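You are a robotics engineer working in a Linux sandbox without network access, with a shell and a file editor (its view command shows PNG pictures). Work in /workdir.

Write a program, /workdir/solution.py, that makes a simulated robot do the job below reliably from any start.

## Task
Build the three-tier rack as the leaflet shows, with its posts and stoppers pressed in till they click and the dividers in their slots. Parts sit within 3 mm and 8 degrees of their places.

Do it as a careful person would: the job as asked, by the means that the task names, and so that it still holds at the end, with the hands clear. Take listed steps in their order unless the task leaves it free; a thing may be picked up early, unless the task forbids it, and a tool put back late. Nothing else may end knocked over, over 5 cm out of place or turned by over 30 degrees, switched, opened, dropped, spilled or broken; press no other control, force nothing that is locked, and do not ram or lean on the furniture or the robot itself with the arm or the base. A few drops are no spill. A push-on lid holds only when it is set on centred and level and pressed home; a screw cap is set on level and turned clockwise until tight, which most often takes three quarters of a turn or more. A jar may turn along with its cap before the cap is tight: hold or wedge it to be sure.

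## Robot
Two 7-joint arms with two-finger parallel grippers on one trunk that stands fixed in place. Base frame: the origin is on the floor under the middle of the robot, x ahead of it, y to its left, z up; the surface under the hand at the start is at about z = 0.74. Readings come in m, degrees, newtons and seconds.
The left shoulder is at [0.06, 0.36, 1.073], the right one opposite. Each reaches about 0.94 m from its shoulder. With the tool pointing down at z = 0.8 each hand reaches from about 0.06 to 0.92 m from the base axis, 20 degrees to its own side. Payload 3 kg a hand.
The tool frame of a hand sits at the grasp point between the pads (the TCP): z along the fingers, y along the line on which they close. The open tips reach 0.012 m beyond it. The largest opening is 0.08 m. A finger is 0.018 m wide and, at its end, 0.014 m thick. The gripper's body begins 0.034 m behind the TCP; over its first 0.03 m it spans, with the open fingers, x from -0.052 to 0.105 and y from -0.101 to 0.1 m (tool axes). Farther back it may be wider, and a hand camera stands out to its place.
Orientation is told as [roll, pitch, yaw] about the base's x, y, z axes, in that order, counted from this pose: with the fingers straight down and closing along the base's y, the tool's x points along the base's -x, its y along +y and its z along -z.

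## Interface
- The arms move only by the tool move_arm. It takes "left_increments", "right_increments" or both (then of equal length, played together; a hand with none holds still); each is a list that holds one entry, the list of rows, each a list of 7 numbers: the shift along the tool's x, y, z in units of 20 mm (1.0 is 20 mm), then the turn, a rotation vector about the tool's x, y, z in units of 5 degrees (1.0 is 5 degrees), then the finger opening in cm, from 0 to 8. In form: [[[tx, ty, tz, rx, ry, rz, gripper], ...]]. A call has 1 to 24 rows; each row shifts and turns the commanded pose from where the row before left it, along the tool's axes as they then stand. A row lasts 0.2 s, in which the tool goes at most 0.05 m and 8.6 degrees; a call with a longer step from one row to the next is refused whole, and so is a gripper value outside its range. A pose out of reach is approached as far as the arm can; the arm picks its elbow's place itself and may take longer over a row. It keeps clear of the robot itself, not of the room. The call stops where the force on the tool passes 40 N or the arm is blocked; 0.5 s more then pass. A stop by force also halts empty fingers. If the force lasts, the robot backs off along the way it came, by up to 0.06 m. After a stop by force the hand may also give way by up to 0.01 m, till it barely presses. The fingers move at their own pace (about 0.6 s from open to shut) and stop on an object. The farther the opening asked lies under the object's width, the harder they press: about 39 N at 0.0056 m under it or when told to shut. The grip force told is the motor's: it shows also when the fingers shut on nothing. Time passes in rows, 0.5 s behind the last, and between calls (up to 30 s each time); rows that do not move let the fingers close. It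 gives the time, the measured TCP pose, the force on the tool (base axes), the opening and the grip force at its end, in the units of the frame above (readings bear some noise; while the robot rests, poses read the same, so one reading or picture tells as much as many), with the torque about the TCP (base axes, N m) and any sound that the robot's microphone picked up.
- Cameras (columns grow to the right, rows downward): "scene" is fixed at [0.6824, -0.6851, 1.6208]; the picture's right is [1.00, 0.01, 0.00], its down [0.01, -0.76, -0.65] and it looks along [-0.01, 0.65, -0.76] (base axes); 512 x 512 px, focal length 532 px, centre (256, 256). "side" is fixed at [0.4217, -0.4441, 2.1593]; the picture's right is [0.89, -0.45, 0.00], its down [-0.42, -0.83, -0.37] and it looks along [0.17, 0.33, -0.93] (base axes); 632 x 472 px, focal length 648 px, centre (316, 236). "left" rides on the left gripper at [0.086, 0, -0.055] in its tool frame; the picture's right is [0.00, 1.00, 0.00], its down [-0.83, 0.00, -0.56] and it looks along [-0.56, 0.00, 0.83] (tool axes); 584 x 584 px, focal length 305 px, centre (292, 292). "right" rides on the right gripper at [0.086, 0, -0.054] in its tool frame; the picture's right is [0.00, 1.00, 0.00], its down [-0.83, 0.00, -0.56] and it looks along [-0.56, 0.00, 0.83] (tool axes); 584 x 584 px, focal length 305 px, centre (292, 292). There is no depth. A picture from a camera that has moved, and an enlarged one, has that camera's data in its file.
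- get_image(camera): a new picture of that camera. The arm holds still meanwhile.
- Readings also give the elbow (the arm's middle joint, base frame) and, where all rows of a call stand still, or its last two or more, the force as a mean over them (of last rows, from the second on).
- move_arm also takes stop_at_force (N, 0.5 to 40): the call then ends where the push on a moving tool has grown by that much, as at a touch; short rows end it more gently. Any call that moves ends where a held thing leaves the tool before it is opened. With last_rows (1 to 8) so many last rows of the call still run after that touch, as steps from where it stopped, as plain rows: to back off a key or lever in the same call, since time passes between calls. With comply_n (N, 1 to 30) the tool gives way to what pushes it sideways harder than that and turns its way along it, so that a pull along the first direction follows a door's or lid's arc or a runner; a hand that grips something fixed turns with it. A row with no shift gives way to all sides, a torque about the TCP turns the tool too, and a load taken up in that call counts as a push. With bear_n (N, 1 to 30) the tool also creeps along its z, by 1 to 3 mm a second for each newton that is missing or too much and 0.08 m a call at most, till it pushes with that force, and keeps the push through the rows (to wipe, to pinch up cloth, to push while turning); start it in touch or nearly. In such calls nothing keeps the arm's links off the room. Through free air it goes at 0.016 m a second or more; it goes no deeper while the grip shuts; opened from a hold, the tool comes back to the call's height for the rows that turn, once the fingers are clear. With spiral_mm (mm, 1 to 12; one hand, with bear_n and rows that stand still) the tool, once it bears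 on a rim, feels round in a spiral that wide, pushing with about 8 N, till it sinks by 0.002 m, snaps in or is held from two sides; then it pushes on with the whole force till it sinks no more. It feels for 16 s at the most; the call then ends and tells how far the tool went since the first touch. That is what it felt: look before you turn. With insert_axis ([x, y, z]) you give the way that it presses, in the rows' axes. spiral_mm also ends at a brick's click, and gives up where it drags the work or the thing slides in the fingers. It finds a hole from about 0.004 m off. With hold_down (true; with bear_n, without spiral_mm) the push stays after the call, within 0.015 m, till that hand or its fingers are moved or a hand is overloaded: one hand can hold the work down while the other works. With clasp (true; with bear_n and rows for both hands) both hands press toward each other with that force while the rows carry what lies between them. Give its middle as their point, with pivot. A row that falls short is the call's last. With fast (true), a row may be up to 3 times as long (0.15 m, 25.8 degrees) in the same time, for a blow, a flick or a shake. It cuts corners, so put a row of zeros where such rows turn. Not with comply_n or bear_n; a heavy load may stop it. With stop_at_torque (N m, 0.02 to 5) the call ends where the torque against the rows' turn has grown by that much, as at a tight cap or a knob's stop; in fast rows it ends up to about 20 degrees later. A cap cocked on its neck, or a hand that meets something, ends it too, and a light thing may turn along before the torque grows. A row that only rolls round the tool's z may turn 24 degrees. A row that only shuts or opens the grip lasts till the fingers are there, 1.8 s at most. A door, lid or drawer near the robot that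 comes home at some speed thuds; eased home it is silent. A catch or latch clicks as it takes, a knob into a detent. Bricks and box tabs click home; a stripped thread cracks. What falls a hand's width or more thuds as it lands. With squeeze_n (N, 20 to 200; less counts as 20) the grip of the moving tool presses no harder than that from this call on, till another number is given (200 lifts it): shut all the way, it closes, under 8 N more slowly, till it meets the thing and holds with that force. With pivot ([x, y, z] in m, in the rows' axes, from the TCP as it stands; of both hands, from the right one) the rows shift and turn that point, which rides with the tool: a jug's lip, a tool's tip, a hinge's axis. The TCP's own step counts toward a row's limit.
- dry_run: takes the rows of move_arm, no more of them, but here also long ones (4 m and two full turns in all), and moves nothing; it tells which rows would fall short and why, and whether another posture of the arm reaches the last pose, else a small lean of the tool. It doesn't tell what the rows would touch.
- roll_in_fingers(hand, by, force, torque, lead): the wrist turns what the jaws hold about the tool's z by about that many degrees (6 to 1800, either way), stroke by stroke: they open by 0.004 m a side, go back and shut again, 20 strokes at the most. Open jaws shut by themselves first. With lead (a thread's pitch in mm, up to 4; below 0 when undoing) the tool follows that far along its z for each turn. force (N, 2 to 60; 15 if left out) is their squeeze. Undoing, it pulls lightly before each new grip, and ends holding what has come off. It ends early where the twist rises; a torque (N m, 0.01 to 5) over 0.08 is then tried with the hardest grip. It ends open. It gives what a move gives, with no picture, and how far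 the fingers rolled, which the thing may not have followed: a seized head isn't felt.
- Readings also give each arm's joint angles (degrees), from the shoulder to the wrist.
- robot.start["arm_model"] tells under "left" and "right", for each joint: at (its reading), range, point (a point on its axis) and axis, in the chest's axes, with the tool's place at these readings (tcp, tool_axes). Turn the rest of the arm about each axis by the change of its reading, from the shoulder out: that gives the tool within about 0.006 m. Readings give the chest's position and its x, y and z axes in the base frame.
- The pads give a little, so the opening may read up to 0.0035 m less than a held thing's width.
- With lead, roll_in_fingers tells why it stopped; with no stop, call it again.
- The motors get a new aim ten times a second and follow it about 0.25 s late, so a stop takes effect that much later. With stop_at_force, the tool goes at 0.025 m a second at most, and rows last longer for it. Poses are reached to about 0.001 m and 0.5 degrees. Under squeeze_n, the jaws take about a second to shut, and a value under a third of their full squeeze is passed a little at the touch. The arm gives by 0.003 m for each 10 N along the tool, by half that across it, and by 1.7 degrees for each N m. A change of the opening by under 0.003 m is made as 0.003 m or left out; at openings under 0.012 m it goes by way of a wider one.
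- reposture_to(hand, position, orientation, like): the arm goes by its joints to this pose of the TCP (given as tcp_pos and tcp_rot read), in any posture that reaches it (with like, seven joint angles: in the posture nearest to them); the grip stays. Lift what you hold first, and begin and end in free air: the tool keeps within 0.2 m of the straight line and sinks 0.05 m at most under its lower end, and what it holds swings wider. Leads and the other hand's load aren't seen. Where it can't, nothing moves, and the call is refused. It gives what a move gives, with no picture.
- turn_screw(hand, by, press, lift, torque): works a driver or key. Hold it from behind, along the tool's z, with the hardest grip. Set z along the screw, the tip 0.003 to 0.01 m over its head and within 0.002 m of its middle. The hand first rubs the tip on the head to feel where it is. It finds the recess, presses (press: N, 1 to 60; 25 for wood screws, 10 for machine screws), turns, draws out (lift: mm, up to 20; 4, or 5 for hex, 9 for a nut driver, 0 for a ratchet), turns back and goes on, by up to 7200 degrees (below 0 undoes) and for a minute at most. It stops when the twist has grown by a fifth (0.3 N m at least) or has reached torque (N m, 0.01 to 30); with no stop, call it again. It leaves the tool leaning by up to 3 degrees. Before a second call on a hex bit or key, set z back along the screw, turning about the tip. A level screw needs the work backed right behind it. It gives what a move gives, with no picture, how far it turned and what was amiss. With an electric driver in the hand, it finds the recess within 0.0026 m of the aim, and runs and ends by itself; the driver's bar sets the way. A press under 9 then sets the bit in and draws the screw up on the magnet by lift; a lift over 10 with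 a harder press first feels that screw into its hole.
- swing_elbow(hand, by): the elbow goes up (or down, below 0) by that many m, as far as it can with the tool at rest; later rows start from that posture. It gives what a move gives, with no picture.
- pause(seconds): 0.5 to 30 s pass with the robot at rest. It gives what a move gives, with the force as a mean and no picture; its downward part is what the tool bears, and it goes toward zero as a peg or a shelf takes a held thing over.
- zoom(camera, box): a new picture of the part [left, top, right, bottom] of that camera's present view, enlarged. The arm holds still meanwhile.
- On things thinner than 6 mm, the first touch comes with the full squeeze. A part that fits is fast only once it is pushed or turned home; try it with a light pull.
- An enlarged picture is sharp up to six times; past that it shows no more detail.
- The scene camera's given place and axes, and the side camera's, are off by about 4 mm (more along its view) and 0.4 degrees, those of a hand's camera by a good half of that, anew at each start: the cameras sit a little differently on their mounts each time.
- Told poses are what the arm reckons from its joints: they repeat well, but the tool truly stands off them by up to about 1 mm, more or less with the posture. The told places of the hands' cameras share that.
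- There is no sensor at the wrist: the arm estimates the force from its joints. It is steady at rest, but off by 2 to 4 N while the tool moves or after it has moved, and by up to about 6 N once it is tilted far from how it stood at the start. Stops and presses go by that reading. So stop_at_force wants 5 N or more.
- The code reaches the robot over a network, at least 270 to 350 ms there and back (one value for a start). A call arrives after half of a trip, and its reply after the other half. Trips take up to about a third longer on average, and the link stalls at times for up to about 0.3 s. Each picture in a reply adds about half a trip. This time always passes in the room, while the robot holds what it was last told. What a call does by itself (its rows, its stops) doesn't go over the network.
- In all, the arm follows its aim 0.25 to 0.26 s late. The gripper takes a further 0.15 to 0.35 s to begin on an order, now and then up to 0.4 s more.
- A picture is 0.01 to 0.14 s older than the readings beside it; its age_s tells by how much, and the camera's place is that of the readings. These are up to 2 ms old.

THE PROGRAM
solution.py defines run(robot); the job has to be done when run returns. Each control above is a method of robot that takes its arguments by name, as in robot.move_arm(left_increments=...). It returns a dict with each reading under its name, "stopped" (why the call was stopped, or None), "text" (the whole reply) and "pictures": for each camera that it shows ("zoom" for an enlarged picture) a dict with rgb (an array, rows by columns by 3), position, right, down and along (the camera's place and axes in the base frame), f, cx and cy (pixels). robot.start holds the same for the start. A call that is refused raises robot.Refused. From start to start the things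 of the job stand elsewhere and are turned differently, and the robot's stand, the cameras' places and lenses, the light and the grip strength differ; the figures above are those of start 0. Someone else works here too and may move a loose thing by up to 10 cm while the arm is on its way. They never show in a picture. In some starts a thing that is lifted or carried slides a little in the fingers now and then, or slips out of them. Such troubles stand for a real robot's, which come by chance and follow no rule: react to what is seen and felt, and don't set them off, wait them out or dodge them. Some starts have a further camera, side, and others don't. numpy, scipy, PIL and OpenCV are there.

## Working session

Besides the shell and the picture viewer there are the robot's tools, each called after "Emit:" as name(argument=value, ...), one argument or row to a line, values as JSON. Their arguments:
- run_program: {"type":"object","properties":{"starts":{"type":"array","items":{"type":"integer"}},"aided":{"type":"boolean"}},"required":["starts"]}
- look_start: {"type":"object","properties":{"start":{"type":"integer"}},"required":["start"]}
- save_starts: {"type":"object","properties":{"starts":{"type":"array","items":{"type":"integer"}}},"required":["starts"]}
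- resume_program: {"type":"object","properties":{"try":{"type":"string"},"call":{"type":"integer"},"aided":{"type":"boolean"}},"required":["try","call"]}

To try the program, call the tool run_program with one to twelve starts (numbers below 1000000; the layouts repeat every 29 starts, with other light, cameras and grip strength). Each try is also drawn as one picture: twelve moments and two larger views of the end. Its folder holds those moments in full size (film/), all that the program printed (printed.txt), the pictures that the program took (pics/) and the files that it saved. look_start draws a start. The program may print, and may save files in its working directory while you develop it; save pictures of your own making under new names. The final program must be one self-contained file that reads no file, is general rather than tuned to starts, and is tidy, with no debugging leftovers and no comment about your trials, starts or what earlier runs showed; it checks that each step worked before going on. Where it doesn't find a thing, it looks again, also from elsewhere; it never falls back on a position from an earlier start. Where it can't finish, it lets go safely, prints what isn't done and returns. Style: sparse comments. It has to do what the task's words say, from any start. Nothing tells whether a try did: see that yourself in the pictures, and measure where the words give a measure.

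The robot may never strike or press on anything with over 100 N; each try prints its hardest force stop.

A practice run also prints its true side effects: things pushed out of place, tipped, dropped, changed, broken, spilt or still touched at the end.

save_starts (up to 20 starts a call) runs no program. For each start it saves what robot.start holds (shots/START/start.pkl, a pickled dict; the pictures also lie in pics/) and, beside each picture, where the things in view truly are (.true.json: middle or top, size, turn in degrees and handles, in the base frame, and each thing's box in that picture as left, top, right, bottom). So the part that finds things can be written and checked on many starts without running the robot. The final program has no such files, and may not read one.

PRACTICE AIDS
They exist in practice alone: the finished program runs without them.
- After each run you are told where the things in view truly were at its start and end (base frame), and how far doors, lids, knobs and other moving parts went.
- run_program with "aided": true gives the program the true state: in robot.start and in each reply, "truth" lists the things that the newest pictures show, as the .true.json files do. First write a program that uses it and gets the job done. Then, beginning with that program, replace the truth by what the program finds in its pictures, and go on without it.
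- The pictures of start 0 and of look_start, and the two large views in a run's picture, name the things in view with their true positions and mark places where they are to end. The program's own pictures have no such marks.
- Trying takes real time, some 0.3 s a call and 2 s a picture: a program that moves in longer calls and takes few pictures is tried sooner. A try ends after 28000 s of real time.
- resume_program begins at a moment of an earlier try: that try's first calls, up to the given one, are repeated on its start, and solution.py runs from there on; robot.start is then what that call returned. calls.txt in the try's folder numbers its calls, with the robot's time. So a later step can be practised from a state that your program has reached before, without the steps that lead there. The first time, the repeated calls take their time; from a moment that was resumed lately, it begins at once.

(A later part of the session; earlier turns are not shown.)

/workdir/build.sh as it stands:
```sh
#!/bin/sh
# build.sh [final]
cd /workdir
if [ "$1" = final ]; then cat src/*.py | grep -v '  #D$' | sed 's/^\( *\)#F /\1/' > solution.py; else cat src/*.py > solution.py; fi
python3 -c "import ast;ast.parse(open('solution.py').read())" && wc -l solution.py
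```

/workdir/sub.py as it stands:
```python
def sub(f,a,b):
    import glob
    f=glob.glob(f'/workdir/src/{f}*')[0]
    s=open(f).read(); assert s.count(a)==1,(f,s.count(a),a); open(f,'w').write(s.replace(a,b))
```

```bash
cd /workdir && grep -v '^      t' runs/023_start95/log.txt | grep -v 'picture\| stray ' | cut -c1-175
```

```text
resumed /workdir/runs/018_start95/trouble1413.pkl 1413.1
STEP stopper teal [0.7731 0.0656 0.9853]
work free white stopper 22 [(1.1, [43.5, 11.6]), (1.4, [39.0, 22.5]), (1.6, [26.0, 15.0]), (1.8, [29.0, 7.8]), (2.2, [31.8, 31.8]), (2.6, [30.0, 0.0]), (3.2, [45.0, 0.0]), (3.
   drag right (0.6674 -0.0488 0.9969 90.0 0.0 0.0) [43.5, 11.6, 0.0]
search [ 0.7035 -0.0386] {'tray': 0, 'post': 0, 'divider': 0, 'stopper': 1}
   rack moved [4.8, -29.3, 0.0, -0.0, -0.0, -0.6]
   found white stopper [ 0.7016 -0.0408  0.9759] lean 71
work free white stopper 27 [(1.0, [17.3, 10.0]), (1.1, [19.3, 5.2]), (1.2, [26.0, 15.0]), (1.2, [29.0, 7.8]), (1.5, [14.1, 14.1]), (1.5, [21.2, 21.2]), (1.7, [-17.3, 10.0]), (
   drag right (0.7033 -0.0347 1.0017 75.0 0.0 -12.0) [17.3, 10.0, 0.0]
search [ 0.7186 -0.0308] {'tray': 0, 'post': 0, 'divider': 0, 'stopper': 1}
   rack moved [-0.0, -2.0, 0.0, 0.0, 0.0, 0.0]
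   found white stopper [ 0.7052 -0.0404  0.9762] lean 72
work free white stopper 28 [(1.0, [29.0, 7.8]), (1.0, [17.3, 10.0]), (1.2, [19.3, 5.2]), (1.3, [26.0, 15.0]), (1.3, [14.1, 14.1]), (1.8, [-19.3, 5.2]), (1.8, [21.2, 21.2]), (1
   drag right (0.7068 -0.0343 1.0019 75.0 0.0 -12.0) [29.0, 7.8, 0.0]
search [ 0.7341 -0.0326] {'tray': 0, 'post': 0, 'divider': 0, 'stopper': 1}
   rack moved [0.1, -0.2, -0.0, -0.0, -0.0, 0.0]
   found white stopper [ 0.7058 -0.0405  0.9755] lean 72
work free white stopper 30 [(0.9, [-19.3, -5.2]), (1.0, [-20.0, 0.0]), (1.0, [29.0, 7.8]), (1.1, [-19.3, 5.2]), (1.1, [17.3, 10.0]), (1.2, [19.3, 5.2]), (1.3, [26.0, 15.0]), (
   drag right (0.7113 -0.0366 1.0013 0.0 0.0 -12.0) [-20.0, 0.0, 0.0]
search [ 0.6869 -0.0413] {'tray': 0, 'post': 0, 'divider': 0, 'stopper': 1}
   rack moved [-0.1, -0.0, -0.0, -0.0, 0.0, -0.0]
   found white stopper [ 0.7074 -0.0467  0.9759] lean 71
work free white stopper 27 [(0.5, [21.2, 21.2]), (0.6, [26.0, 15.0]), (0.8, [-19.3, 5.2]), (0.9, [17.3, 10.0]), (1.1, [29.0, 7.8]), (1.2, [19.3, 5.2]), (1.3, [15.0, 26.0]), (1
   drag right (0.7074 -0.0404 1.0017 90.0 0.0 -12.0) [21.2, 21.2, 0.0]
search [ 0.7284 -0.0257] {'tray': 0, 'post': 0, 'divider': 0, 'stopper': 1}
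   rack moved [-0.2, -0.8, 0.0, 0.0, 0.0, 0.1]
   found white stopper [ 0.7159 -0.0408  0.9754] lean 72
work free white stopper 29 [(1.4, [14.1, 14.1]), (1.4, [17.3, 10.0]), (1.8, [19.3, 5.2]), (1.9, [10.0, 17.3]), (2.2, [21.2, 21.2]), (2.4, [26.0, 15.0]), (2.5, [20.0, 0.0]), (2
   drag right (0.7159 -0.0370 1.0020 90.0 0.0 -22.0) [14.1, 14.1, 0.0]
search [ 0.7301 -0.0269] {'tray': 0, 'post': 0, 'divider': 0, 'stopper': 1}
   rack moved [-0.2, -0.1, -0.0, -0.0, 0.0, -0.0]
   found white stopper [ 0.7177 -0.0402  0.9755] lean 73
relay stopper 336 [1.7, 1.7, 1.7, 1.9, 2.0, 2.0, 2.0, 2.1] 9.3
pick white stopper at [ 0.7177 -0.0402  0.9755] right cost 9.32 (0.7226 -0.0356 0.9853 85.3 0.0 22.0)
   confirm white stopper 0.82 moved [0.2, -0.2, 0.6] lean 73 turn 0.5
   grip (0.7227 -0.0358 0.9853 85.3 0.0 22.0) 0.039 cost 9.24
   aim (0.5820 -0.3236 0.7845 -20.0 0.0 39.1) 4.7
   confirm white stopper 0.87 moved [0.1, -3.9, -2.8] lean 90 turn 48.2
pick white stopper at [ 0.5755 -0.3204  0.7737] right cost 2.79 (0.5769 -0.3196 0.7803 28.2 0.0 38.0)
   confirm white stopper 0.88 moved [0.1, -0.6, -1.2] lean 90 turn 0.1
   grip (0.5770 -0.3203 0.7803 28.3 0.0 38.0) 0.036 cost 3.30
   aim (0.7660 0.0696 1.0093 -29.7 -0.0 -51.6) 1.8
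   watch 164 cost 7.80 (0.7718 0.2631 1.1339 -90.0 0.0 -36.0)
   inspect [('white stopper', 47, 0.96), ('teal tray', 358, 0.88)] held [0.1, 0.3, -1.1, -0.2, 1.1, -0.2] tier [0.0, 0.7, 0.0, 0.0, 0.0, 0.2] drift [-0.1, -0.3, -2.6, -0.0, 0.
   down to 14.6 mm, aside [-0.3, 0.0]
   down to 14.7 mm, aside [0.1, -0.3]
   down to 14.7 mm, aside [0.6, 0.9]
   inspect [('white stopper', 48, 0.96), ('teal tray', 362, 0.87)] held [-0.3, 0.3, -0.4, -0.2, 0.8, -0.1] tier [0.0, 0.2, 0.0, 0.0, 0.0, 0.0] drift [0.1, -0.2, -2.6, 0.0, 0.3
   down to 14.9 mm, aside [-0.4, -0.2]
   down to 15.0 mm, aside [-0.7, 0.8]
   down to 15.1 mm, aside [0.5, -1.2]
   inspect [('white stopper', 46, 0.96), ('teal tray', 376, 0.89)] held [0.4, 0.1, 0.7, 0.0, -0.4, -0.2] tier [0.7, 0.1, 0.0, 0.0, 0.0, -0.1] drift [0.4, -0.6, -2.2, -0.2, 0.4
   down to 14.3 mm, aside [0.2, -0.2]
   down to 14.5 mm, aside [-1.4, -1.2]
   down to 14.3 mm, aside [1.0, 1.5]
TROUBLE the white stopper does not go into its place 
STEP stopper teal [0.8053 0.0703 0.9853]
TROUBLE the white stopper cannot be set down as it is held 
STEP stopper teal [0.8053 0.0703 0.9853]
TROUBLE the white stopper cannot be set down as it is held 
   aim (0.5770 -0.3210 0.7799 28.2 -0.6 36.5) 1.5
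   confirm white stopper 0.87 moved [3.3, -3.9, -0.3] lean 89 turn -0.3
   confirm lavender tray 0.90 moved [-0.4, -1.9, -0.0] lean 0 turn 0.5
   confirm white stopper 0.85 moved [0.5, 0.1, 0.8] lean 91 turn -0.1
STEP stopper teal [0.804  0.0691 0.9853]
pick white stopper at [ 0.5795 -0.3248  0.773 ] right cost 3.86 (0.5852 -0.3217 0.7802 27.9 0.0 30.0)
   confirm white stopper 0.89 moved [-0.4, -0.1, -0.9] lean 90 turn -0.2
   grip (0.5848 -0.3219 0.7802 27.7 0.0 30.0) 0.036 cost 4.16
   aim (0.7965 0.0710 1.0143 -14.6 -0.0 -60.2) 2.3
   watch 164 cost 2.73 (0.8027 0.2666 1.1339 -90.0 0.0 -36.0)
   inspect [('white stopper', 88, 0.85), ('teal tray', 215, 0.95)] held [0.2, 0.2, -0.1, -0.1, 0.5, -0.8] tier [-0.4, -1.2, -0.0, -0.0, 0.0, -0.4] drift [0.3, -0.2, -1.3, 0.1,
   down to 1.4 mm, aside [0.3, -0.1]
   pressed to -0.0 mm, clicked True
```

```bash
cd /workdir && for f in runs/01[3-8]*/log.txt runs/020*/log.txt; do grep -E "down to|^STEP|watch " $f | awk -v f=$f '/^STEP/{k=$2} /watch /{w=$4; if($1=="no")w="none"} /down to/{ if ($3>3.5) print f,k,w,$0}'; done | cut -c6-110 | head -30; grep -h "down to" runs/01[3-8]*/log.txt | wc -l; grep -h "  watch " runs/01[3-8]*/log.txt | awk '{n++; if($4>5)h++} END{print n,h}'; grep -h "no watch" runs/01[3-8]*/log.txt | wc -l
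```

```text
015_start60/log.txt divider 2.22    down to 32.4 mm, aside [0.9, 0.3]
015_start60/log.txt divider 2.22    down to 32.0 mm, aside [0.3, 0.8]
015_start60/log.txt divider 2.22    down to 32.6 mm, aside [-0.7, -1.1]
015_start60/log.txt divider 2.22    down to 24.2 mm, aside [0.4, 0.8]
015_start60/log.txt divider 2.22    down to 21.2 mm, aside [0.6, 0.1]
015_start60/log.txt divider 2.22    down to 23.7 mm, aside [-0.3, -0.6]
016_start58/log.txt divider 2.24    down to 27.9 mm, aside [0.7, 0.0]
016_start58/log.txt divider 2.24    down to 25.1 mm, aside [0.5, 1.1]
016_start58/log.txt divider 2.24    down to 34.4 mm, aside [-0.2, -1.9]
016_start58/log.txt divider 2.24    down to 31.7 mm, aside [0.9, 0.6]
016_start58/log.txt divider 2.24    down to 30.3 mm, aside [1.0, 0.3]
016_start58/log.txt divider 2.24    down to 35.2 mm, aside [-1.2, -0.4]
016_start58/log.txt divider 2.24    down to 31.8 mm, aside [0.9, -0.6]
016_start58/log.txt divider 2.24    down to 31.7 mm, aside [0.2, 1.3]
016_start58/log.txt divider 2.24    down to 31.6 mm, aside [0.8, -1.7]
016_start58/log.txt divider 1.76    down to 30.9 mm, aside [0.7, 0.5]
016_start58/log.txt divider 1.76    down to 30.9 mm, aside [-1.0, 1.3]
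016_start59/log.txt stopper 7.39    down to 11.8 mm, aside [0.3, -0.1]
016_start62/log.txt stopper 2.09    down to 5.5 mm, aside [-0.2, 0.3]
016_start62/log.txt stopper 2.09    down to 5.3 mm, aside [-1.2, -0.1]
016_start62/log.txt stopper 2.09    down to 11.7 mm, aside [1.1, -0.0]
016_start79/log.txt divider 2.26    down to 30.3 mm, aside [0.7, 0.6]
016_start79/log.txt divider 2.26    down to 30.4 mm, aside [0.8, 1.6]
016_start79/log.txt divider 2.26    down to 31.2 mm, aside [-0.5, -1.4]
016_start86/log.txt divider 2.26    down to 32.2 mm, aside [1.1, 0.1]
016_start86/log.txt divider 2.26    down to 31.6 mm, aside [-0.2, 1.3]
016_start86/log.txt divider 2.26    down to 31.8 mm, aside [0.2, -1.0]
016_start86/log.txt divider 2.26    down to 31.8 mm, aside [0.7, 0.1]
016_start86/log.txt divider 2.26    down to 31.9 mm, aside [1.4, -0.5]
016_start86/log.txt divider 2.26    down to 35.5 mm, aside [-1.0, 0.3]
267
230 1
0
```

```bash
cd /workdir && python3 - <<'E'
from sub import sub
sub('60', "(0, 0), (1, 0), (-1, 0), (0, 0), (0, 2), (0, -2)])", "(0, 0), (1.5, 0), (-1.5, 0),\n                       (0, 0), (3.5, 0), (-3.5, 0), (0, 2), (0, -2)])")
sub('15', "{}, 0, '/workdir/runs/018_start9[568]'", "{'divider': 0.2, 'post': 0.15, 'stopper': 0.15, 'tray': 0.25, 'most': 3}, 0, ''")
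E
./build.sh; cp -r src /tmp/src_024
```

```text
2253 solution.py
```

Emit:
run_program(
  starts=[100,101,102,103,104,105,106,107],
)

```text
start 100: the program ran to its end; ended at 1272 s after 572 calls; force stops 0; side effects: none; picture: runs/024_start100/film.png
truly, at the start (base frame, m): lavender rack tray middle [0.805, -0.123, 0.769], turned -92.0 degrees; pink rack tray middle [0.788, 0.148, 0.769], turned -89.0 degrees; teal rack tray middle [0.801, -0.381, 0.769], turned -89.0 degrees; yellow divider middle [0.637, -0.308, 0.769], turned -89.0 degrees; yellow divider middle [0.638, -0.36, 0.769], turned -89.0 degrees; yellow divider middle [0.638, -0.412, 0.769], turned -89.0 degrees; yellow divider middle [0.639, -0.464, 0.769], turned -89.0 degrees; white rack post middle [0.594, 0.236, 0.796], turned -179.0 degrees; white rack post middle [0.595, 0.184, 0.796], turned -179.0 degrees; white rack post middle [0.595, 0.132, 0.796], turned -179.0 degrees; white rack post middle [0.596, 0.08, 0.796], turned -179.0 degrees; white rack post middle [0.649, 0.237, 0.796], turned -179.0 degrees; white rack post middle [0.65, 0.185, 0.796], turned -179.0 degrees; white rack post middle [0.65, 0.133, 0.796], turned -179.0 degrees; white rack post middle [0.651, 0.081, 0.796], turned -179.0 degrees; white corner stopper middle [0.61, 0.041, 0.76], turned -94.0 degrees
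truly, at the end (base frame, m): lavender rack tray middle [0.714, -0.116, 0.769], turned -89.0 degrees; pink rack tray middle [0.714, -0.116, 0.874], turned -89.0 degrees; teal rack tray middle [0.715, -0.116, 0.979], turned -89.0 degrees; yellow divider middle [0.714, -0.147, 0.773], turned -89.0 degrees; yellow divider middle [0.713, -0.084, 0.773], turned -89.0 degrees; yellow divider middle [0.715, -0.147, 0.983], turned -89.0 degrees; yellow divider middle [0.714, -0.085, 0.983], turned -90.0 degrees; white rack post middle [0.643, -0.018, 0.821], turned -180.0 degrees; white rack post middle [0.646, -0.216, 0.926], turned 121.0 degrees; white rack post middle [0.784, -0.214, 0.926], turned -178.0 degrees; white rack post middle [0.646, -0.216, 0.821], turned -177.0 degrees; white rack post middle [0.781, -0.016, 0.821], turned -167.0 degrees; white rack post middle [0.782, -0.016, 0.926], turned -88.0 degrees; white rack post middle [0.644, -0.018, 0.926], turned -179.0 degrees; white rack post middle [0.784, -0.214, 0.821], turned 166.0 degrees; white corner stopper middle [0.647, -0.216, 1.002], turned -115.0 degrees
Trying again, as the white stopper slipped out.
Trying again, as the white stopper slipped out.
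The rack is built.

start 101: the program ran to its end; ended at 1501 s after 594 calls; force stops 0; side effects: rack stopper3 on the floor; picture: runs/024_start101/film.png
truly, at the start (base frame, m): lavender rack tray middle [0.768, -0.006, 0.769], turned -88.0 degrees; pink rack tray middle [0.802, 0.254, 0.769], turned 99.0 degrees; teal rack tray middle [0.788, -0.307, 0.769], turned -91.0 degrees; yellow divider middle [0.626, -0.229, 0.769], turned -91.0 degrees; yellow divider middle [0.626, -0.281, 0.769], turned -91.0 degrees; yellow divider middle [0.625, -0.333, 0.769], turned -91.0 degrees; yellow divider middle [0.624, -0.385, 0.769], turned -91.0 degrees; white rack post middle [0.599, 0.317, 0.796], turned 179.0 degrees; white rack post middle [0.598, 0.265, 0.796], turned 179.0 degrees; white rack post middle [0.597, 0.213, 0.796], turned 179.0 degrees; white rack post middle [0.596, 0.161, 0.796], turned 179.0 degrees; white rack post middle [0.654, 0.316, 0.796], turned 179.0 degrees; white rack post middle [0.653, 0.264, 0.796], turned 179.0 degrees; white rack post middle [0.652, 0.212, 0.796], turned 179.0 degrees; white rack post middle [0.651, 0.16, 0.796], turned 179.0 degrees; white corner stopper middle [0.634, -0.191, 0.76], turned -100.0 degrees
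truly, at the end (base frame, m): lavender rack tray middle [0.768, -0.007, 0.769], turned -89.0 degrees; pink rack tray middle [0.769, -0.007, 0.874], turned 91.0 degrees; teal rack tray middle [0.769, -0.007, 0.979], turned -89.0 degrees; yellow divider middle [0.769, -0.038, 0.773], turned -89.0 degrees; yellow divider middle [0.767, 0.025, 0.773], turned -89.0 degrees; yellow divider middle [0.77, -0.037, 0.983], turned 91.0 degrees; yellow divider middle [0.769, 0.024, 0.983], turned -89.0 degrees; white rack post middle [0.701, -0.107, 0.821], turned -164.0 degrees; white rack post middle [0.698, 0.091, 0.821], turned -180.0 degrees; white rack post middle [0.702, -0.107, 0.926], turned 178.0 degrees; white rack post middle [0.839, -0.104, 0.821], turned -178.0 degrees; white rack post middle [0.836, 0.094, 0.821], turned -153.0 degrees; white rack post middle [0.836, 0.093, 0.926], turned -151.0 degrees; white rack post middle [0.698, 0.091, 0.926], turned 179.0 degrees; white rack post middle [0.839, -0.105, 0.926], turned -166.0 degrees; white corner stopper middle [0.701, -0.107, 1.002], turned -107.0 degrees
Trying again, as the yellow divider slipped out.
Trying again, as the yellow divider slipped out.
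Trying again, as the white stopper is not where it was.
Trying again, as the white stopper slipped out.
Trying again, as no stopper can be brought to its place.
Trying again, as no stopper can be brought to its place.
Trying again, as no stopper can be brought to its place.
Trying again, as no stopper can be brought to its place.
Trying again, as no stopper can be brought to its place.
Trying again, as no stopper can be brought to its place.
Trying again, as no stopper can be brought to its place.
Trying again, as no stopper can be brought to its place.
Trying again, as no stopper can be brought to its place.
The rack is not finished, as no stopper can be brought to its place. Still missing: a stopper on the teal tray.

start 102: the program ran to its end; ended at 4687 s after 1447 calls; force stops 0; side effects: rack stopper0 on the floor; picture: runs/024_start102/film.png
truly, at the start (base frame, m): lavender rack tray middle [0.742, -0.075, 0.769], turned -95.0 degrees; pink rack tray middle [0.795, 0.205, 0.769], turned -91.0 degrees; teal rack tray middle [0.798, -0.343, 0.769], turned -91.0 degrees; yellow divider middle [0.637, -0.264, 0.769], turned -91.0 degrees; yellow divider middle [0.636, -0.316, 0.769], turned -91.0 degrees; yellow divider middle [0.635, -0.368, 0.769], turned -91.0 degrees; yellow divider middle [0.634, -0.42, 0.769], turned -91.0 degrees; white rack post middle [0.611, 0.281, 0.796], turned 179.0 degrees; white rack post middle [0.61, 0.229, 0.796], turned 179.0 degrees; white rack post middle [0.609, 0.177, 0.796], turned 179.0 degrees; white rack post middle [0.608, 0.125, 0.796], turned 179.0 degrees; white rack post middle [0.666, 0.28, 0.796], turned 179.0 degrees; white rack post middle [0.665, 0.228, 0.796], turned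 179.0 degrees; white rack post middle [0.664, 0.176, 0.796], turned 179.0 degrees; white rack post middle [0.663, 0.124, 0.796], turned 179.0 degrees; white corner stopper middle [0.854, -0.114, 0.76], turned -77.0 degrees
truly, at the end (base frame, m): lavender rack tray middle [0.746, -0.076, 0.769], turned -95.0 degrees; pink rack tray middle [0.746, -0.075, 0.874], turned -95.0 degrees; teal rack tray middle [0.745, -0.076, 0.979], turned -95.0 degrees; yellow divider middle [0.744, -0.106, 0.773], turned 85.0 degrees; yellow divider middle [0.749, -0.044, 0.773], turned -95.0 degrees; yellow divider middle [0.743, -0.106, 0.983], turned -95.0 degrees; yellow divider middle [0.748, -0.044, 0.983], turned -95.0 degrees; white rack post middle [0.824, 0.017, 0.821], turned 114.0 degrees; white rack post middle [0.687, 0.029, 0.821], turned 174.0 degrees; white rack post middle [0.823, 0.017, 0.926], turned -140.0 degrees; white rack post middle [0.806, -0.18, 0.821], turned 173.0 degrees; white rack post middle [0.686, 0.03, 0.926], turned 180.0 degrees; white rack post middle [0.669, -0.168, 0.821], turned -173.0 degrees; white rack post middle [0.668, -0.168, 0.926], turned -124.0 degrees; white rack post middle [0.806, -0.18, 0.926], turned 159.0 degrees; white corner stopper middle [0.462, 0.042, 0.01], turned 132.0 degrees
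Trying again, as the yellow divider slipped out.
Trying again, as the yellow divider slipped out.
Trying again, as the yellow divider slipped out.
Trying again, as the white post slipped out.
Trying again, as the white post is not where it was.
Trying again, as the yellow divider slipped out.
Trying again, as the white stopper slipped out.
Trying again, as a stopper is not to be found.
Trying again, as a stopper is not to be found.
Trying again, as a stopper is not to be found.
Trying again, as a stopper is not to be found.
Trying again, as a stopper is not to be found.
Trying again, as a stopper is not to be found.
Trying again, as a stopper is not to be found.
Trying again, as a stopper is not to be found.
Trying again, as a stopper is not to be found.
The rack is not finished, as a stopper is not to be found. Still missing: a stopper on the teal tray.

start 103: the program ran to its end; ended at 1987 s after 741 calls; force stops 0; side effects: rack stopper3 on the floor; picture: runs/024_start103/film.png
truly, at the start (base frame, m): lavender rack tray middle [0.747, -0.048, 0.769], turned -89.0 degrees; pink rack tray middle [0.79, 0.228, 0.769], turned 89.0 degrees; teal rack tray middle [0.801, -0.325, 0.769], turned 85.0 degrees; yellow divider middle [0.632, -0.239, 0.769], turned -89.0 degrees; yellow divider middle [0.632, -0.291, 0.769], turned -89.0 degrees; yellow divider middle [0.633, -0.343, 0.769], turned -89.0 degrees; yellow divider middle [0.634, -0.395, 0.769], turned -89.0 degrees; white rack post middle [0.588, 0.305, 0.796], turned -179.0 degrees; white rack post middle [0.588, 0.253, 0.796], turned -179.0 degrees; white rack post middle [0.589, 0.201, 0.796], turned -179.0 degrees; white rack post middle [0.59, 0.149, 0.796], turned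 -179.0 degrees; white rack post middle [0.643, 0.306, 0.796], turned -179.0 degrees; white rack post middle [0.643, 0.254, 0.796], turned -179.0 degrees; white rack post middle [0.644, 0.202, 0.796], turned -179.0 degrees; white rack post middle [0.645, 0.15, 0.796], turned -179.0 degrees; white corner stopper middle [0.549, 0.038, 0.753], turned 155.0 degrees
truly, at the end (base frame, m): lavender rack tray middle [0.746, -0.048, 0.769], turned -89.0 degrees; pink rack tray middle [0.746, -0.049, 0.874], turned 91.0 degrees; teal rack tray middle [0.746, -0.049, 0.979], turned 91.0 degrees; yellow divider middle [0.746, -0.08, 0.773], turned -89.0 degrees; yellow divider middle [0.746, -0.017, 0.773], turned -89.0 degrees; yellow divider middle [0.747, -0.08, 0.983], turned -89.0 degrees; yellow divider middle [0.745, -0.018, 0.983], turned -89.0 degrees; white rack post middle [0.679, -0.149, 0.821], turned -161.0 degrees; white rack post middle [0.813, 0.051, 0.926], turned -88.0 degrees; white rack post middle [0.679, -0.149, 0.926], turned -162.0 degrees; white rack post middle [0.817, -0.146, 0.821], turned 176.0 degrees; white rack post middle [0.813, 0.052, 0.821], turned -153.0 degrees; white rack post middle [0.675, 0.049, 0.821], turned -179.0 degrees; white rack post middle [0.675, 0.049, 0.926], turned -178.0 degrees; white rack post middle [0.817, -0.147, 0.926], turned 146.0 degrees; white corner stopper middle [0.813, 0.052, 1.002], turned 117.0 degrees
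Trying again, as the white stopper is not where it was.
Trying again, as the teal tray slipped out.
Trying again, as the white stopper slipped out.
Trying again, as the white stopper is not where it was.
Trying again, as no stopper can be brought to its place.
Trying again, as no stopper can be brought to its place.
Trying again, as no stopper can be brought to its place.
Trying again, as no stopper can be brought to its place.
Trying again, as no stopper can be brought to its place.
Trying again, as no stopper can be brought to its place.
Trying again, as no stopper can be brought to its place.
The rack is not finished, as no stopper can be brought to its place. Still missing: a stopper on the teal tray.

start 104: the program ran to its end; ended at 1257 s after 584 calls; force stops 0; side effects: none; picture: runs/024_start104/film.png
truly, at the start (base frame, m): lavender rack tray middle [0.703, -0.024, 0.769], turned -92.0 degrees; pink rack tray middle [0.85, 0.276, 0.769], turned 5.0 degrees; teal rack tray middle [0.843, -0.383, 0.769], turned 15.0 degrees; yellow divider middle [0.636, -0.243, 0.769], turned -89.0 degrees; yellow divider middle [0.636, -0.295, 0.769], turned -89.0 degrees; yellow divider middle [0.637, -0.347, 0.769], turned -89.0 degrees; yellow divider middle [0.637, -0.399, 0.769], turned -89.0 degrees; white rack post middle [0.593, 0.302, 0.796], turned -179.0 degrees; white rack post middle [0.594, 0.25, 0.796], turned -179.0 degrees; white rack post middle [0.594, 0.198, 0.796], turned -179.0 degrees; white rack post middle [0.595, 0.146, 0.796], turned -179.0 degrees; white rack post middle [0.648, 0.303, 0.796], turned -179.0 degrees; white rack post middle [0.649, 0.251, 0.796], turned -179.0 degrees; white rack post middle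 [0.649, 0.199, 0.796], turned -179.0 degrees; white rack post middle [0.65, 0.147, 0.796], turned -179.0 degrees; white corner stopper middle [0.859, 0.033, 0.76], turned 75.0 degrees
truly, at the end (base frame, m): lavender rack tray middle [0.702, -0.023, 0.769], turned -93.0 degrees; pink rack tray middle [0.701, -0.023, 0.874], turned -92.0 degrees; teal rack tray middle [0.702, -0.023, 0.979], turned 88.0 degrees; yellow divider middle [0.7, -0.054, 0.773], turned -93.0 degrees; yellow divider middle [0.703, 0.008, 0.773], turned -93.0 degrees; yellow divider middle [0.701, -0.054, 0.983], turned -92.0 degrees; yellow divider middle [0.703, 0.007, 0.983], turned -93.0 degrees; white rack post middle [0.628, -0.119, 0.821], turned 177.0 degrees; white rack post middle [0.637, 0.079, 0.821], turned 176.0 degrees; white rack post middle [0.628, -0.119, 0.926], turned 168.0 degrees; white rack post middle [0.766, -0.125, 0.926], turned 177.0 degrees; white rack post middle [0.775, 0.073, 0.821], turned 177.0 degrees; white rack post middle [0.775, 0.073, 0.926], turned -167.0 degrees; white rack post middle [0.637, 0.079, 0.926], turned 179.0 degrees; white rack post middle [0.766, -0.125, 0.821], turned 177.0 degrees; white corner stopper middle [0.629, -0.12, 1.002], turned 174.0 degrees
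Trying again, as the white stopper slipped out.
Trying again, as the white stopper slipped out.
Trying again, as no stopper can be brought to its place.
Trying again, as no stopper can be brought to its place.
Trying again, as no stopper can be brought to its place.
Trying again, as no stopper can be brought to its place.
Trying again, as no stopper can be brought to its place.
Trying again, as no stopper can be brought to its place.
Trying again, as no stopper can be brought to its place.
Trying again, as no stopper can be brought to its place.
The rack is not finished, as no stopper can be brought to its place. Still missing: a stopper on the teal tray.

start 105: the program ran to its end; ended at 4251 s after 1277 calls; force stops 0; side effects: rack stopper3 on the floor; picture: runs/024_start105/film.png
truly, at the start (base frame, m): lavender rack tray middle [0.813, -0.052, 0.769], turned 13.0 degrees; pink rack tray middle [0.837, 0.183, 0.769], turned -91.0 degrees; teal rack tray middle [0.837, -0.347, 0.769], turned -91.0 degrees; yellow divider middle [0.675, -0.269, 0.769], turned -91.0 degrees; yellow divider middle [0.674, -0.321, 0.769], turned -91.0 degrees; yellow divider middle [0.673, -0.373, 0.769], turned -91.0 degrees; yellow divider middle [0.673, -0.425, 0.769], turned -91.0 degrees; white rack post middle [0.646, 0.276, 0.796], turned 179.0 degrees; white rack post middle [0.645, 0.224, 0.796], turned 179.0 degrees; white rack post middle [0.644, 0.172, 0.796], turned 179.0 degrees; white rack post middle [0.643, 0.12, 0.796], turned 179.0 degrees; white rack post middle [0.701, 0.275, 0.796], turned 179.0 degrees; white rack post middle [0.7, 0.223, 0.796], turned 179.0 degrees; white rack post middle [0.699, 0.171, 0.796], turned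 179.0 degrees; white rack post middle [0.698, 0.119, 0.796], turned 179.0 degrees; white corner stopper middle [0.581, -0.132, 0.75], turned -173.0 degrees
truly, at the end (base frame, m): lavender rack tray middle [0.758, -0.078, 0.769], turned 89.0 degrees; pink rack tray middle [0.759, -0.078, 0.874], turned -91.0 degrees; teal rack tray middle [0.759, -0.078, 0.979], turned -91.0 degrees; yellow divider middle [0.757, -0.109, 0.773], turned -92.0 degrees; yellow divider middle [0.759, -0.047, 0.773], turned -91.0 degrees; yellow divider middle [0.758, -0.109, 0.983], turned -92.0 degrees; yellow divider middle [0.76, -0.046, 0.983], turned -92.0 degrees; white rack post middle [0.83, 0.019, 0.821], turned 119.0 degrees; white rack post middle [0.83, 0.019, 0.926], turned 133.0 degrees; white rack post middle [0.825, -0.179, 0.926], turned 147.0 degrees; white rack post middle [0.825, -0.179, 0.821], turned 175.0 degrees; white rack post middle [0.692, 0.023, 0.821], turned 178.0 degrees; white rack post middle [0.687, -0.175, 0.926], turned 178.0 degrees; white rack post middle [0.693, 0.023, 0.926], turned 177.0 degrees; white rack post middle [0.687, -0.175, 0.821], turned 177.0 degrees; white corner stopper middle [0.693, 0.023, 1.002], turned -132.0 degrees
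Trying again, as the white post slipped out.
Trying again, as the white stopper slipped out.
Trying again, as a stopper is not to be found.
Trying again, as a stopper is not to be found.
Trying again, as no stopper can be brought to its place.
Trying again, as a stopper is not to be found.
Trying again, as a stopper is not to be found.
Trying again, as a stopper is not to be found.
Trying again, as a stopper is not to be found.
Trying again, as a stopper is not to be found.
Trying again, as a stopper is not to be found.
The rack is not finished, as a stopper is not to be found. Still missing: a stopper on the teal tray.

start 106: the program ran to its end; ended at 1512 s after 582 calls; force stops 0; side effects: rack mid on the floor; rack post3 on the floor; rack post6 on the floor; rack post7 on the floor; rack stopper2 on the floor; picture: runs/024_start106/film.png
truly, at the start (base frame, m): lavender rack tray middle [0.74, 0.04, 0.769], turned -120.0 degrees; pink rack tray middle [0.785, 0.326, 0.769], turned 80.0 degrees; teal rack tray middle [0.79, -0.265, 0.769], turned -90.0 degrees; yellow divider middle [0.627, -0.19, 0.769], turned -90.0 degrees; yellow divider middle [0.627, -0.242, 0.769], turned -90.0 degrees; yellow divider middle [0.627, -0.294, 0.769], turned -90.0 degrees; yellow divider middle [0.627, -0.346, 0.769], turned -90.0 degrees; white rack post middle [0.59, 0.355, 0.796], turned 180.0 degrees; white rack post middle [0.59, 0.303, 0.796], turned 180.0 degrees; white rack post middle [0.59, 0.251, 0.796], turned 180.0 degrees; white rack post middle [0.59, 0.199, 0.796], turned 180.0 degrees; white rack post middle [0.645, 0.355, 0.796], turned 180.0 degrees; white rack post middle [0.645, 0.303, 0.796], turned 180.0 degrees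; white rack post middle [0.645, 0.251, 0.796], turned 180.0 degrees; white rack post middle [0.645, 0.199, 0.796], turned 180.0 degrees; white corner stopper middle [0.523, -0.097, 0.751], turned 178.0 degrees
truly, at the end (base frame, m): lavender rack tray middle [0.734, 0.125, 0.778], turned 156.0 degrees; pink rack tray middle [0.126, -1.366, 0.083], turned -1.0 degrees; teal rack tray middle [0.79, -0.265, 0.769], turned -90.0 degrees; yellow divider middle [0.763, 0.111, 0.779], turned -24.0 degrees; yellow divider middle [0.706, 0.136, 0.785], turned 156.0 degrees; yellow divider middle [0.627, -0.294, 0.769], turned -90.0 degrees; yellow divider middle [0.627, -0.346, 0.769], turned -90.0 degrees; white rack post middle [0.8, 0.02, 0.821], turned -24.0 degrees; white rack post middle [0.856, 0.146, 0.821], turned 96.0 degrees; white rack post middle [0.03, -1.279, 0.101], turned -141.0 degrees; white rack post middle [0.007, -1.4, 0.04], turned -133.0 degrees; white rack post middle [0.62, 0.1, 0.838], turned 110.0 degrees; white rack post middle [0.676, 0.226, 0.838], turned 97.0 degrees; white rack post middle [0.218, -1.284, 0.04], turned 178.0 degrees; white rack post middle [-1.238, -1.911, 0.009], turned 68.0 degrees; white corner stopper middle [0.523, -0.097, 0.751], turned 178.0 degrees
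Trying again, as the yellow divider slipped out.
Trying again, as the yellow divider slipped out.
Trying again, as the white post slipped out.
Trying again, as the pink tray is not where it was.
Trying again, as the pink tray is not where it was.
Trying again, as the white post is not where it was.
Trying again, as the pink tray is not where it was.
Trying again, as the pink tray is not where it was.
Trying again, as the white post is not where it was.
Trying again, as the pink tray is not where it was.
Trying again, as the pink tray is not where it was.
The rack is not finished, as the pink tray is not where it was. Still missing: a post on the pink tray, a tray on the pink tray, a divider on the teal tray, a stopper on the teal tray.

start 107: the program ran to its end; ended at 1480 s after 656 calls; force stops 0; side effects: none; picture: runs/024_start107/film.png
truly, at the start (base frame, m): lavender rack tray middle [0.803, 0.065, 0.769], turned -89.0 degrees; pink rack tray middle [0.898, 0.376, 0.769], turned 178.0 degrees; teal rack tray middle [0.854, -0.199, 0.769], turned -89.0 degrees; yellow divider middle [0.689, -0.127, 0.769], turned -89.0 degrees; yellow divider middle [0.69, -0.179, 0.769], turned -89.0 degrees; yellow divider middle [0.692, -0.231, 0.769], turned -89.0 degrees; yellow divider middle [0.693, -0.283, 0.769], turned -89.0 degrees; white rack post middle [0.641, 0.417, 0.796], turned -179.0 degrees; white rack post middle [0.642, 0.365, 0.796], turned -179.0 degrees; white rack post middle [0.643, 0.313, 0.796], turned -179.0 degrees; white rack post middle [0.644, 0.261, 0.796], turned -179.0 degrees; white rack post middle [0.696, 0.418, 0.796], turned -179.0 degrees; white rack post middle [0.697, 0.366, 0.796], turned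 -179.0 degrees; white rack post middle [0.698, 0.314, 0.796], turned -179.0 degrees; white rack post middle [0.699, 0.262, 0.796], turned -179.0 degrees; white corner stopper middle [0.649, 0.215, 0.76], turned -105.0 degrees
truly, at the end (base frame, m): lavender rack tray middle [0.805, 0.067, 0.769], turned -89.0 degrees; pink rack tray middle [0.806, 0.067, 0.874], turned 91.0 degrees; teal rack tray middle [0.806, 0.068, 0.979], turned -89.0 degrees; yellow divider middle [0.805, 0.036, 0.773], turned -89.0 degrees; yellow divider middle [0.805, 0.098, 0.773], turned -89.0 degrees; yellow divider middle [0.807, 0.037, 0.983], turned 91.0 degrees; yellow divider middle [0.806, 0.099, 0.983], turned 91.0 degrees; white rack post middle [0.873, 0.167, 0.821], turned 110.0 degrees; white rack post middle [0.876, -0.031, 0.926], turned -117.0 degrees; white rack post middle [0.874, 0.167, 0.926], turned -149.0 degrees; white rack post middle [0.875, -0.031, 0.821], turned 151.0 degrees; white rack post middle [0.737, -0.033, 0.821], turned -176.0 degrees; white rack post middle [0.735, 0.165, 0.821], turned 19.0 degrees; white rack post middle [0.738, -0.032, 0.926], turned -177.0 degrees; white rack post middle [0.736, 0.166, 0.926], turned -177.0 degrees; white corner stopper middle [0.738, -0.032, 1.002], turned -132.0 degrees
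Trying again, as the white post slipped out.
Trying again, as the white post slipped out.
Trying again, as the white post slipped out.
Trying again, as the fingers missed the white post.
The rack is built.
```

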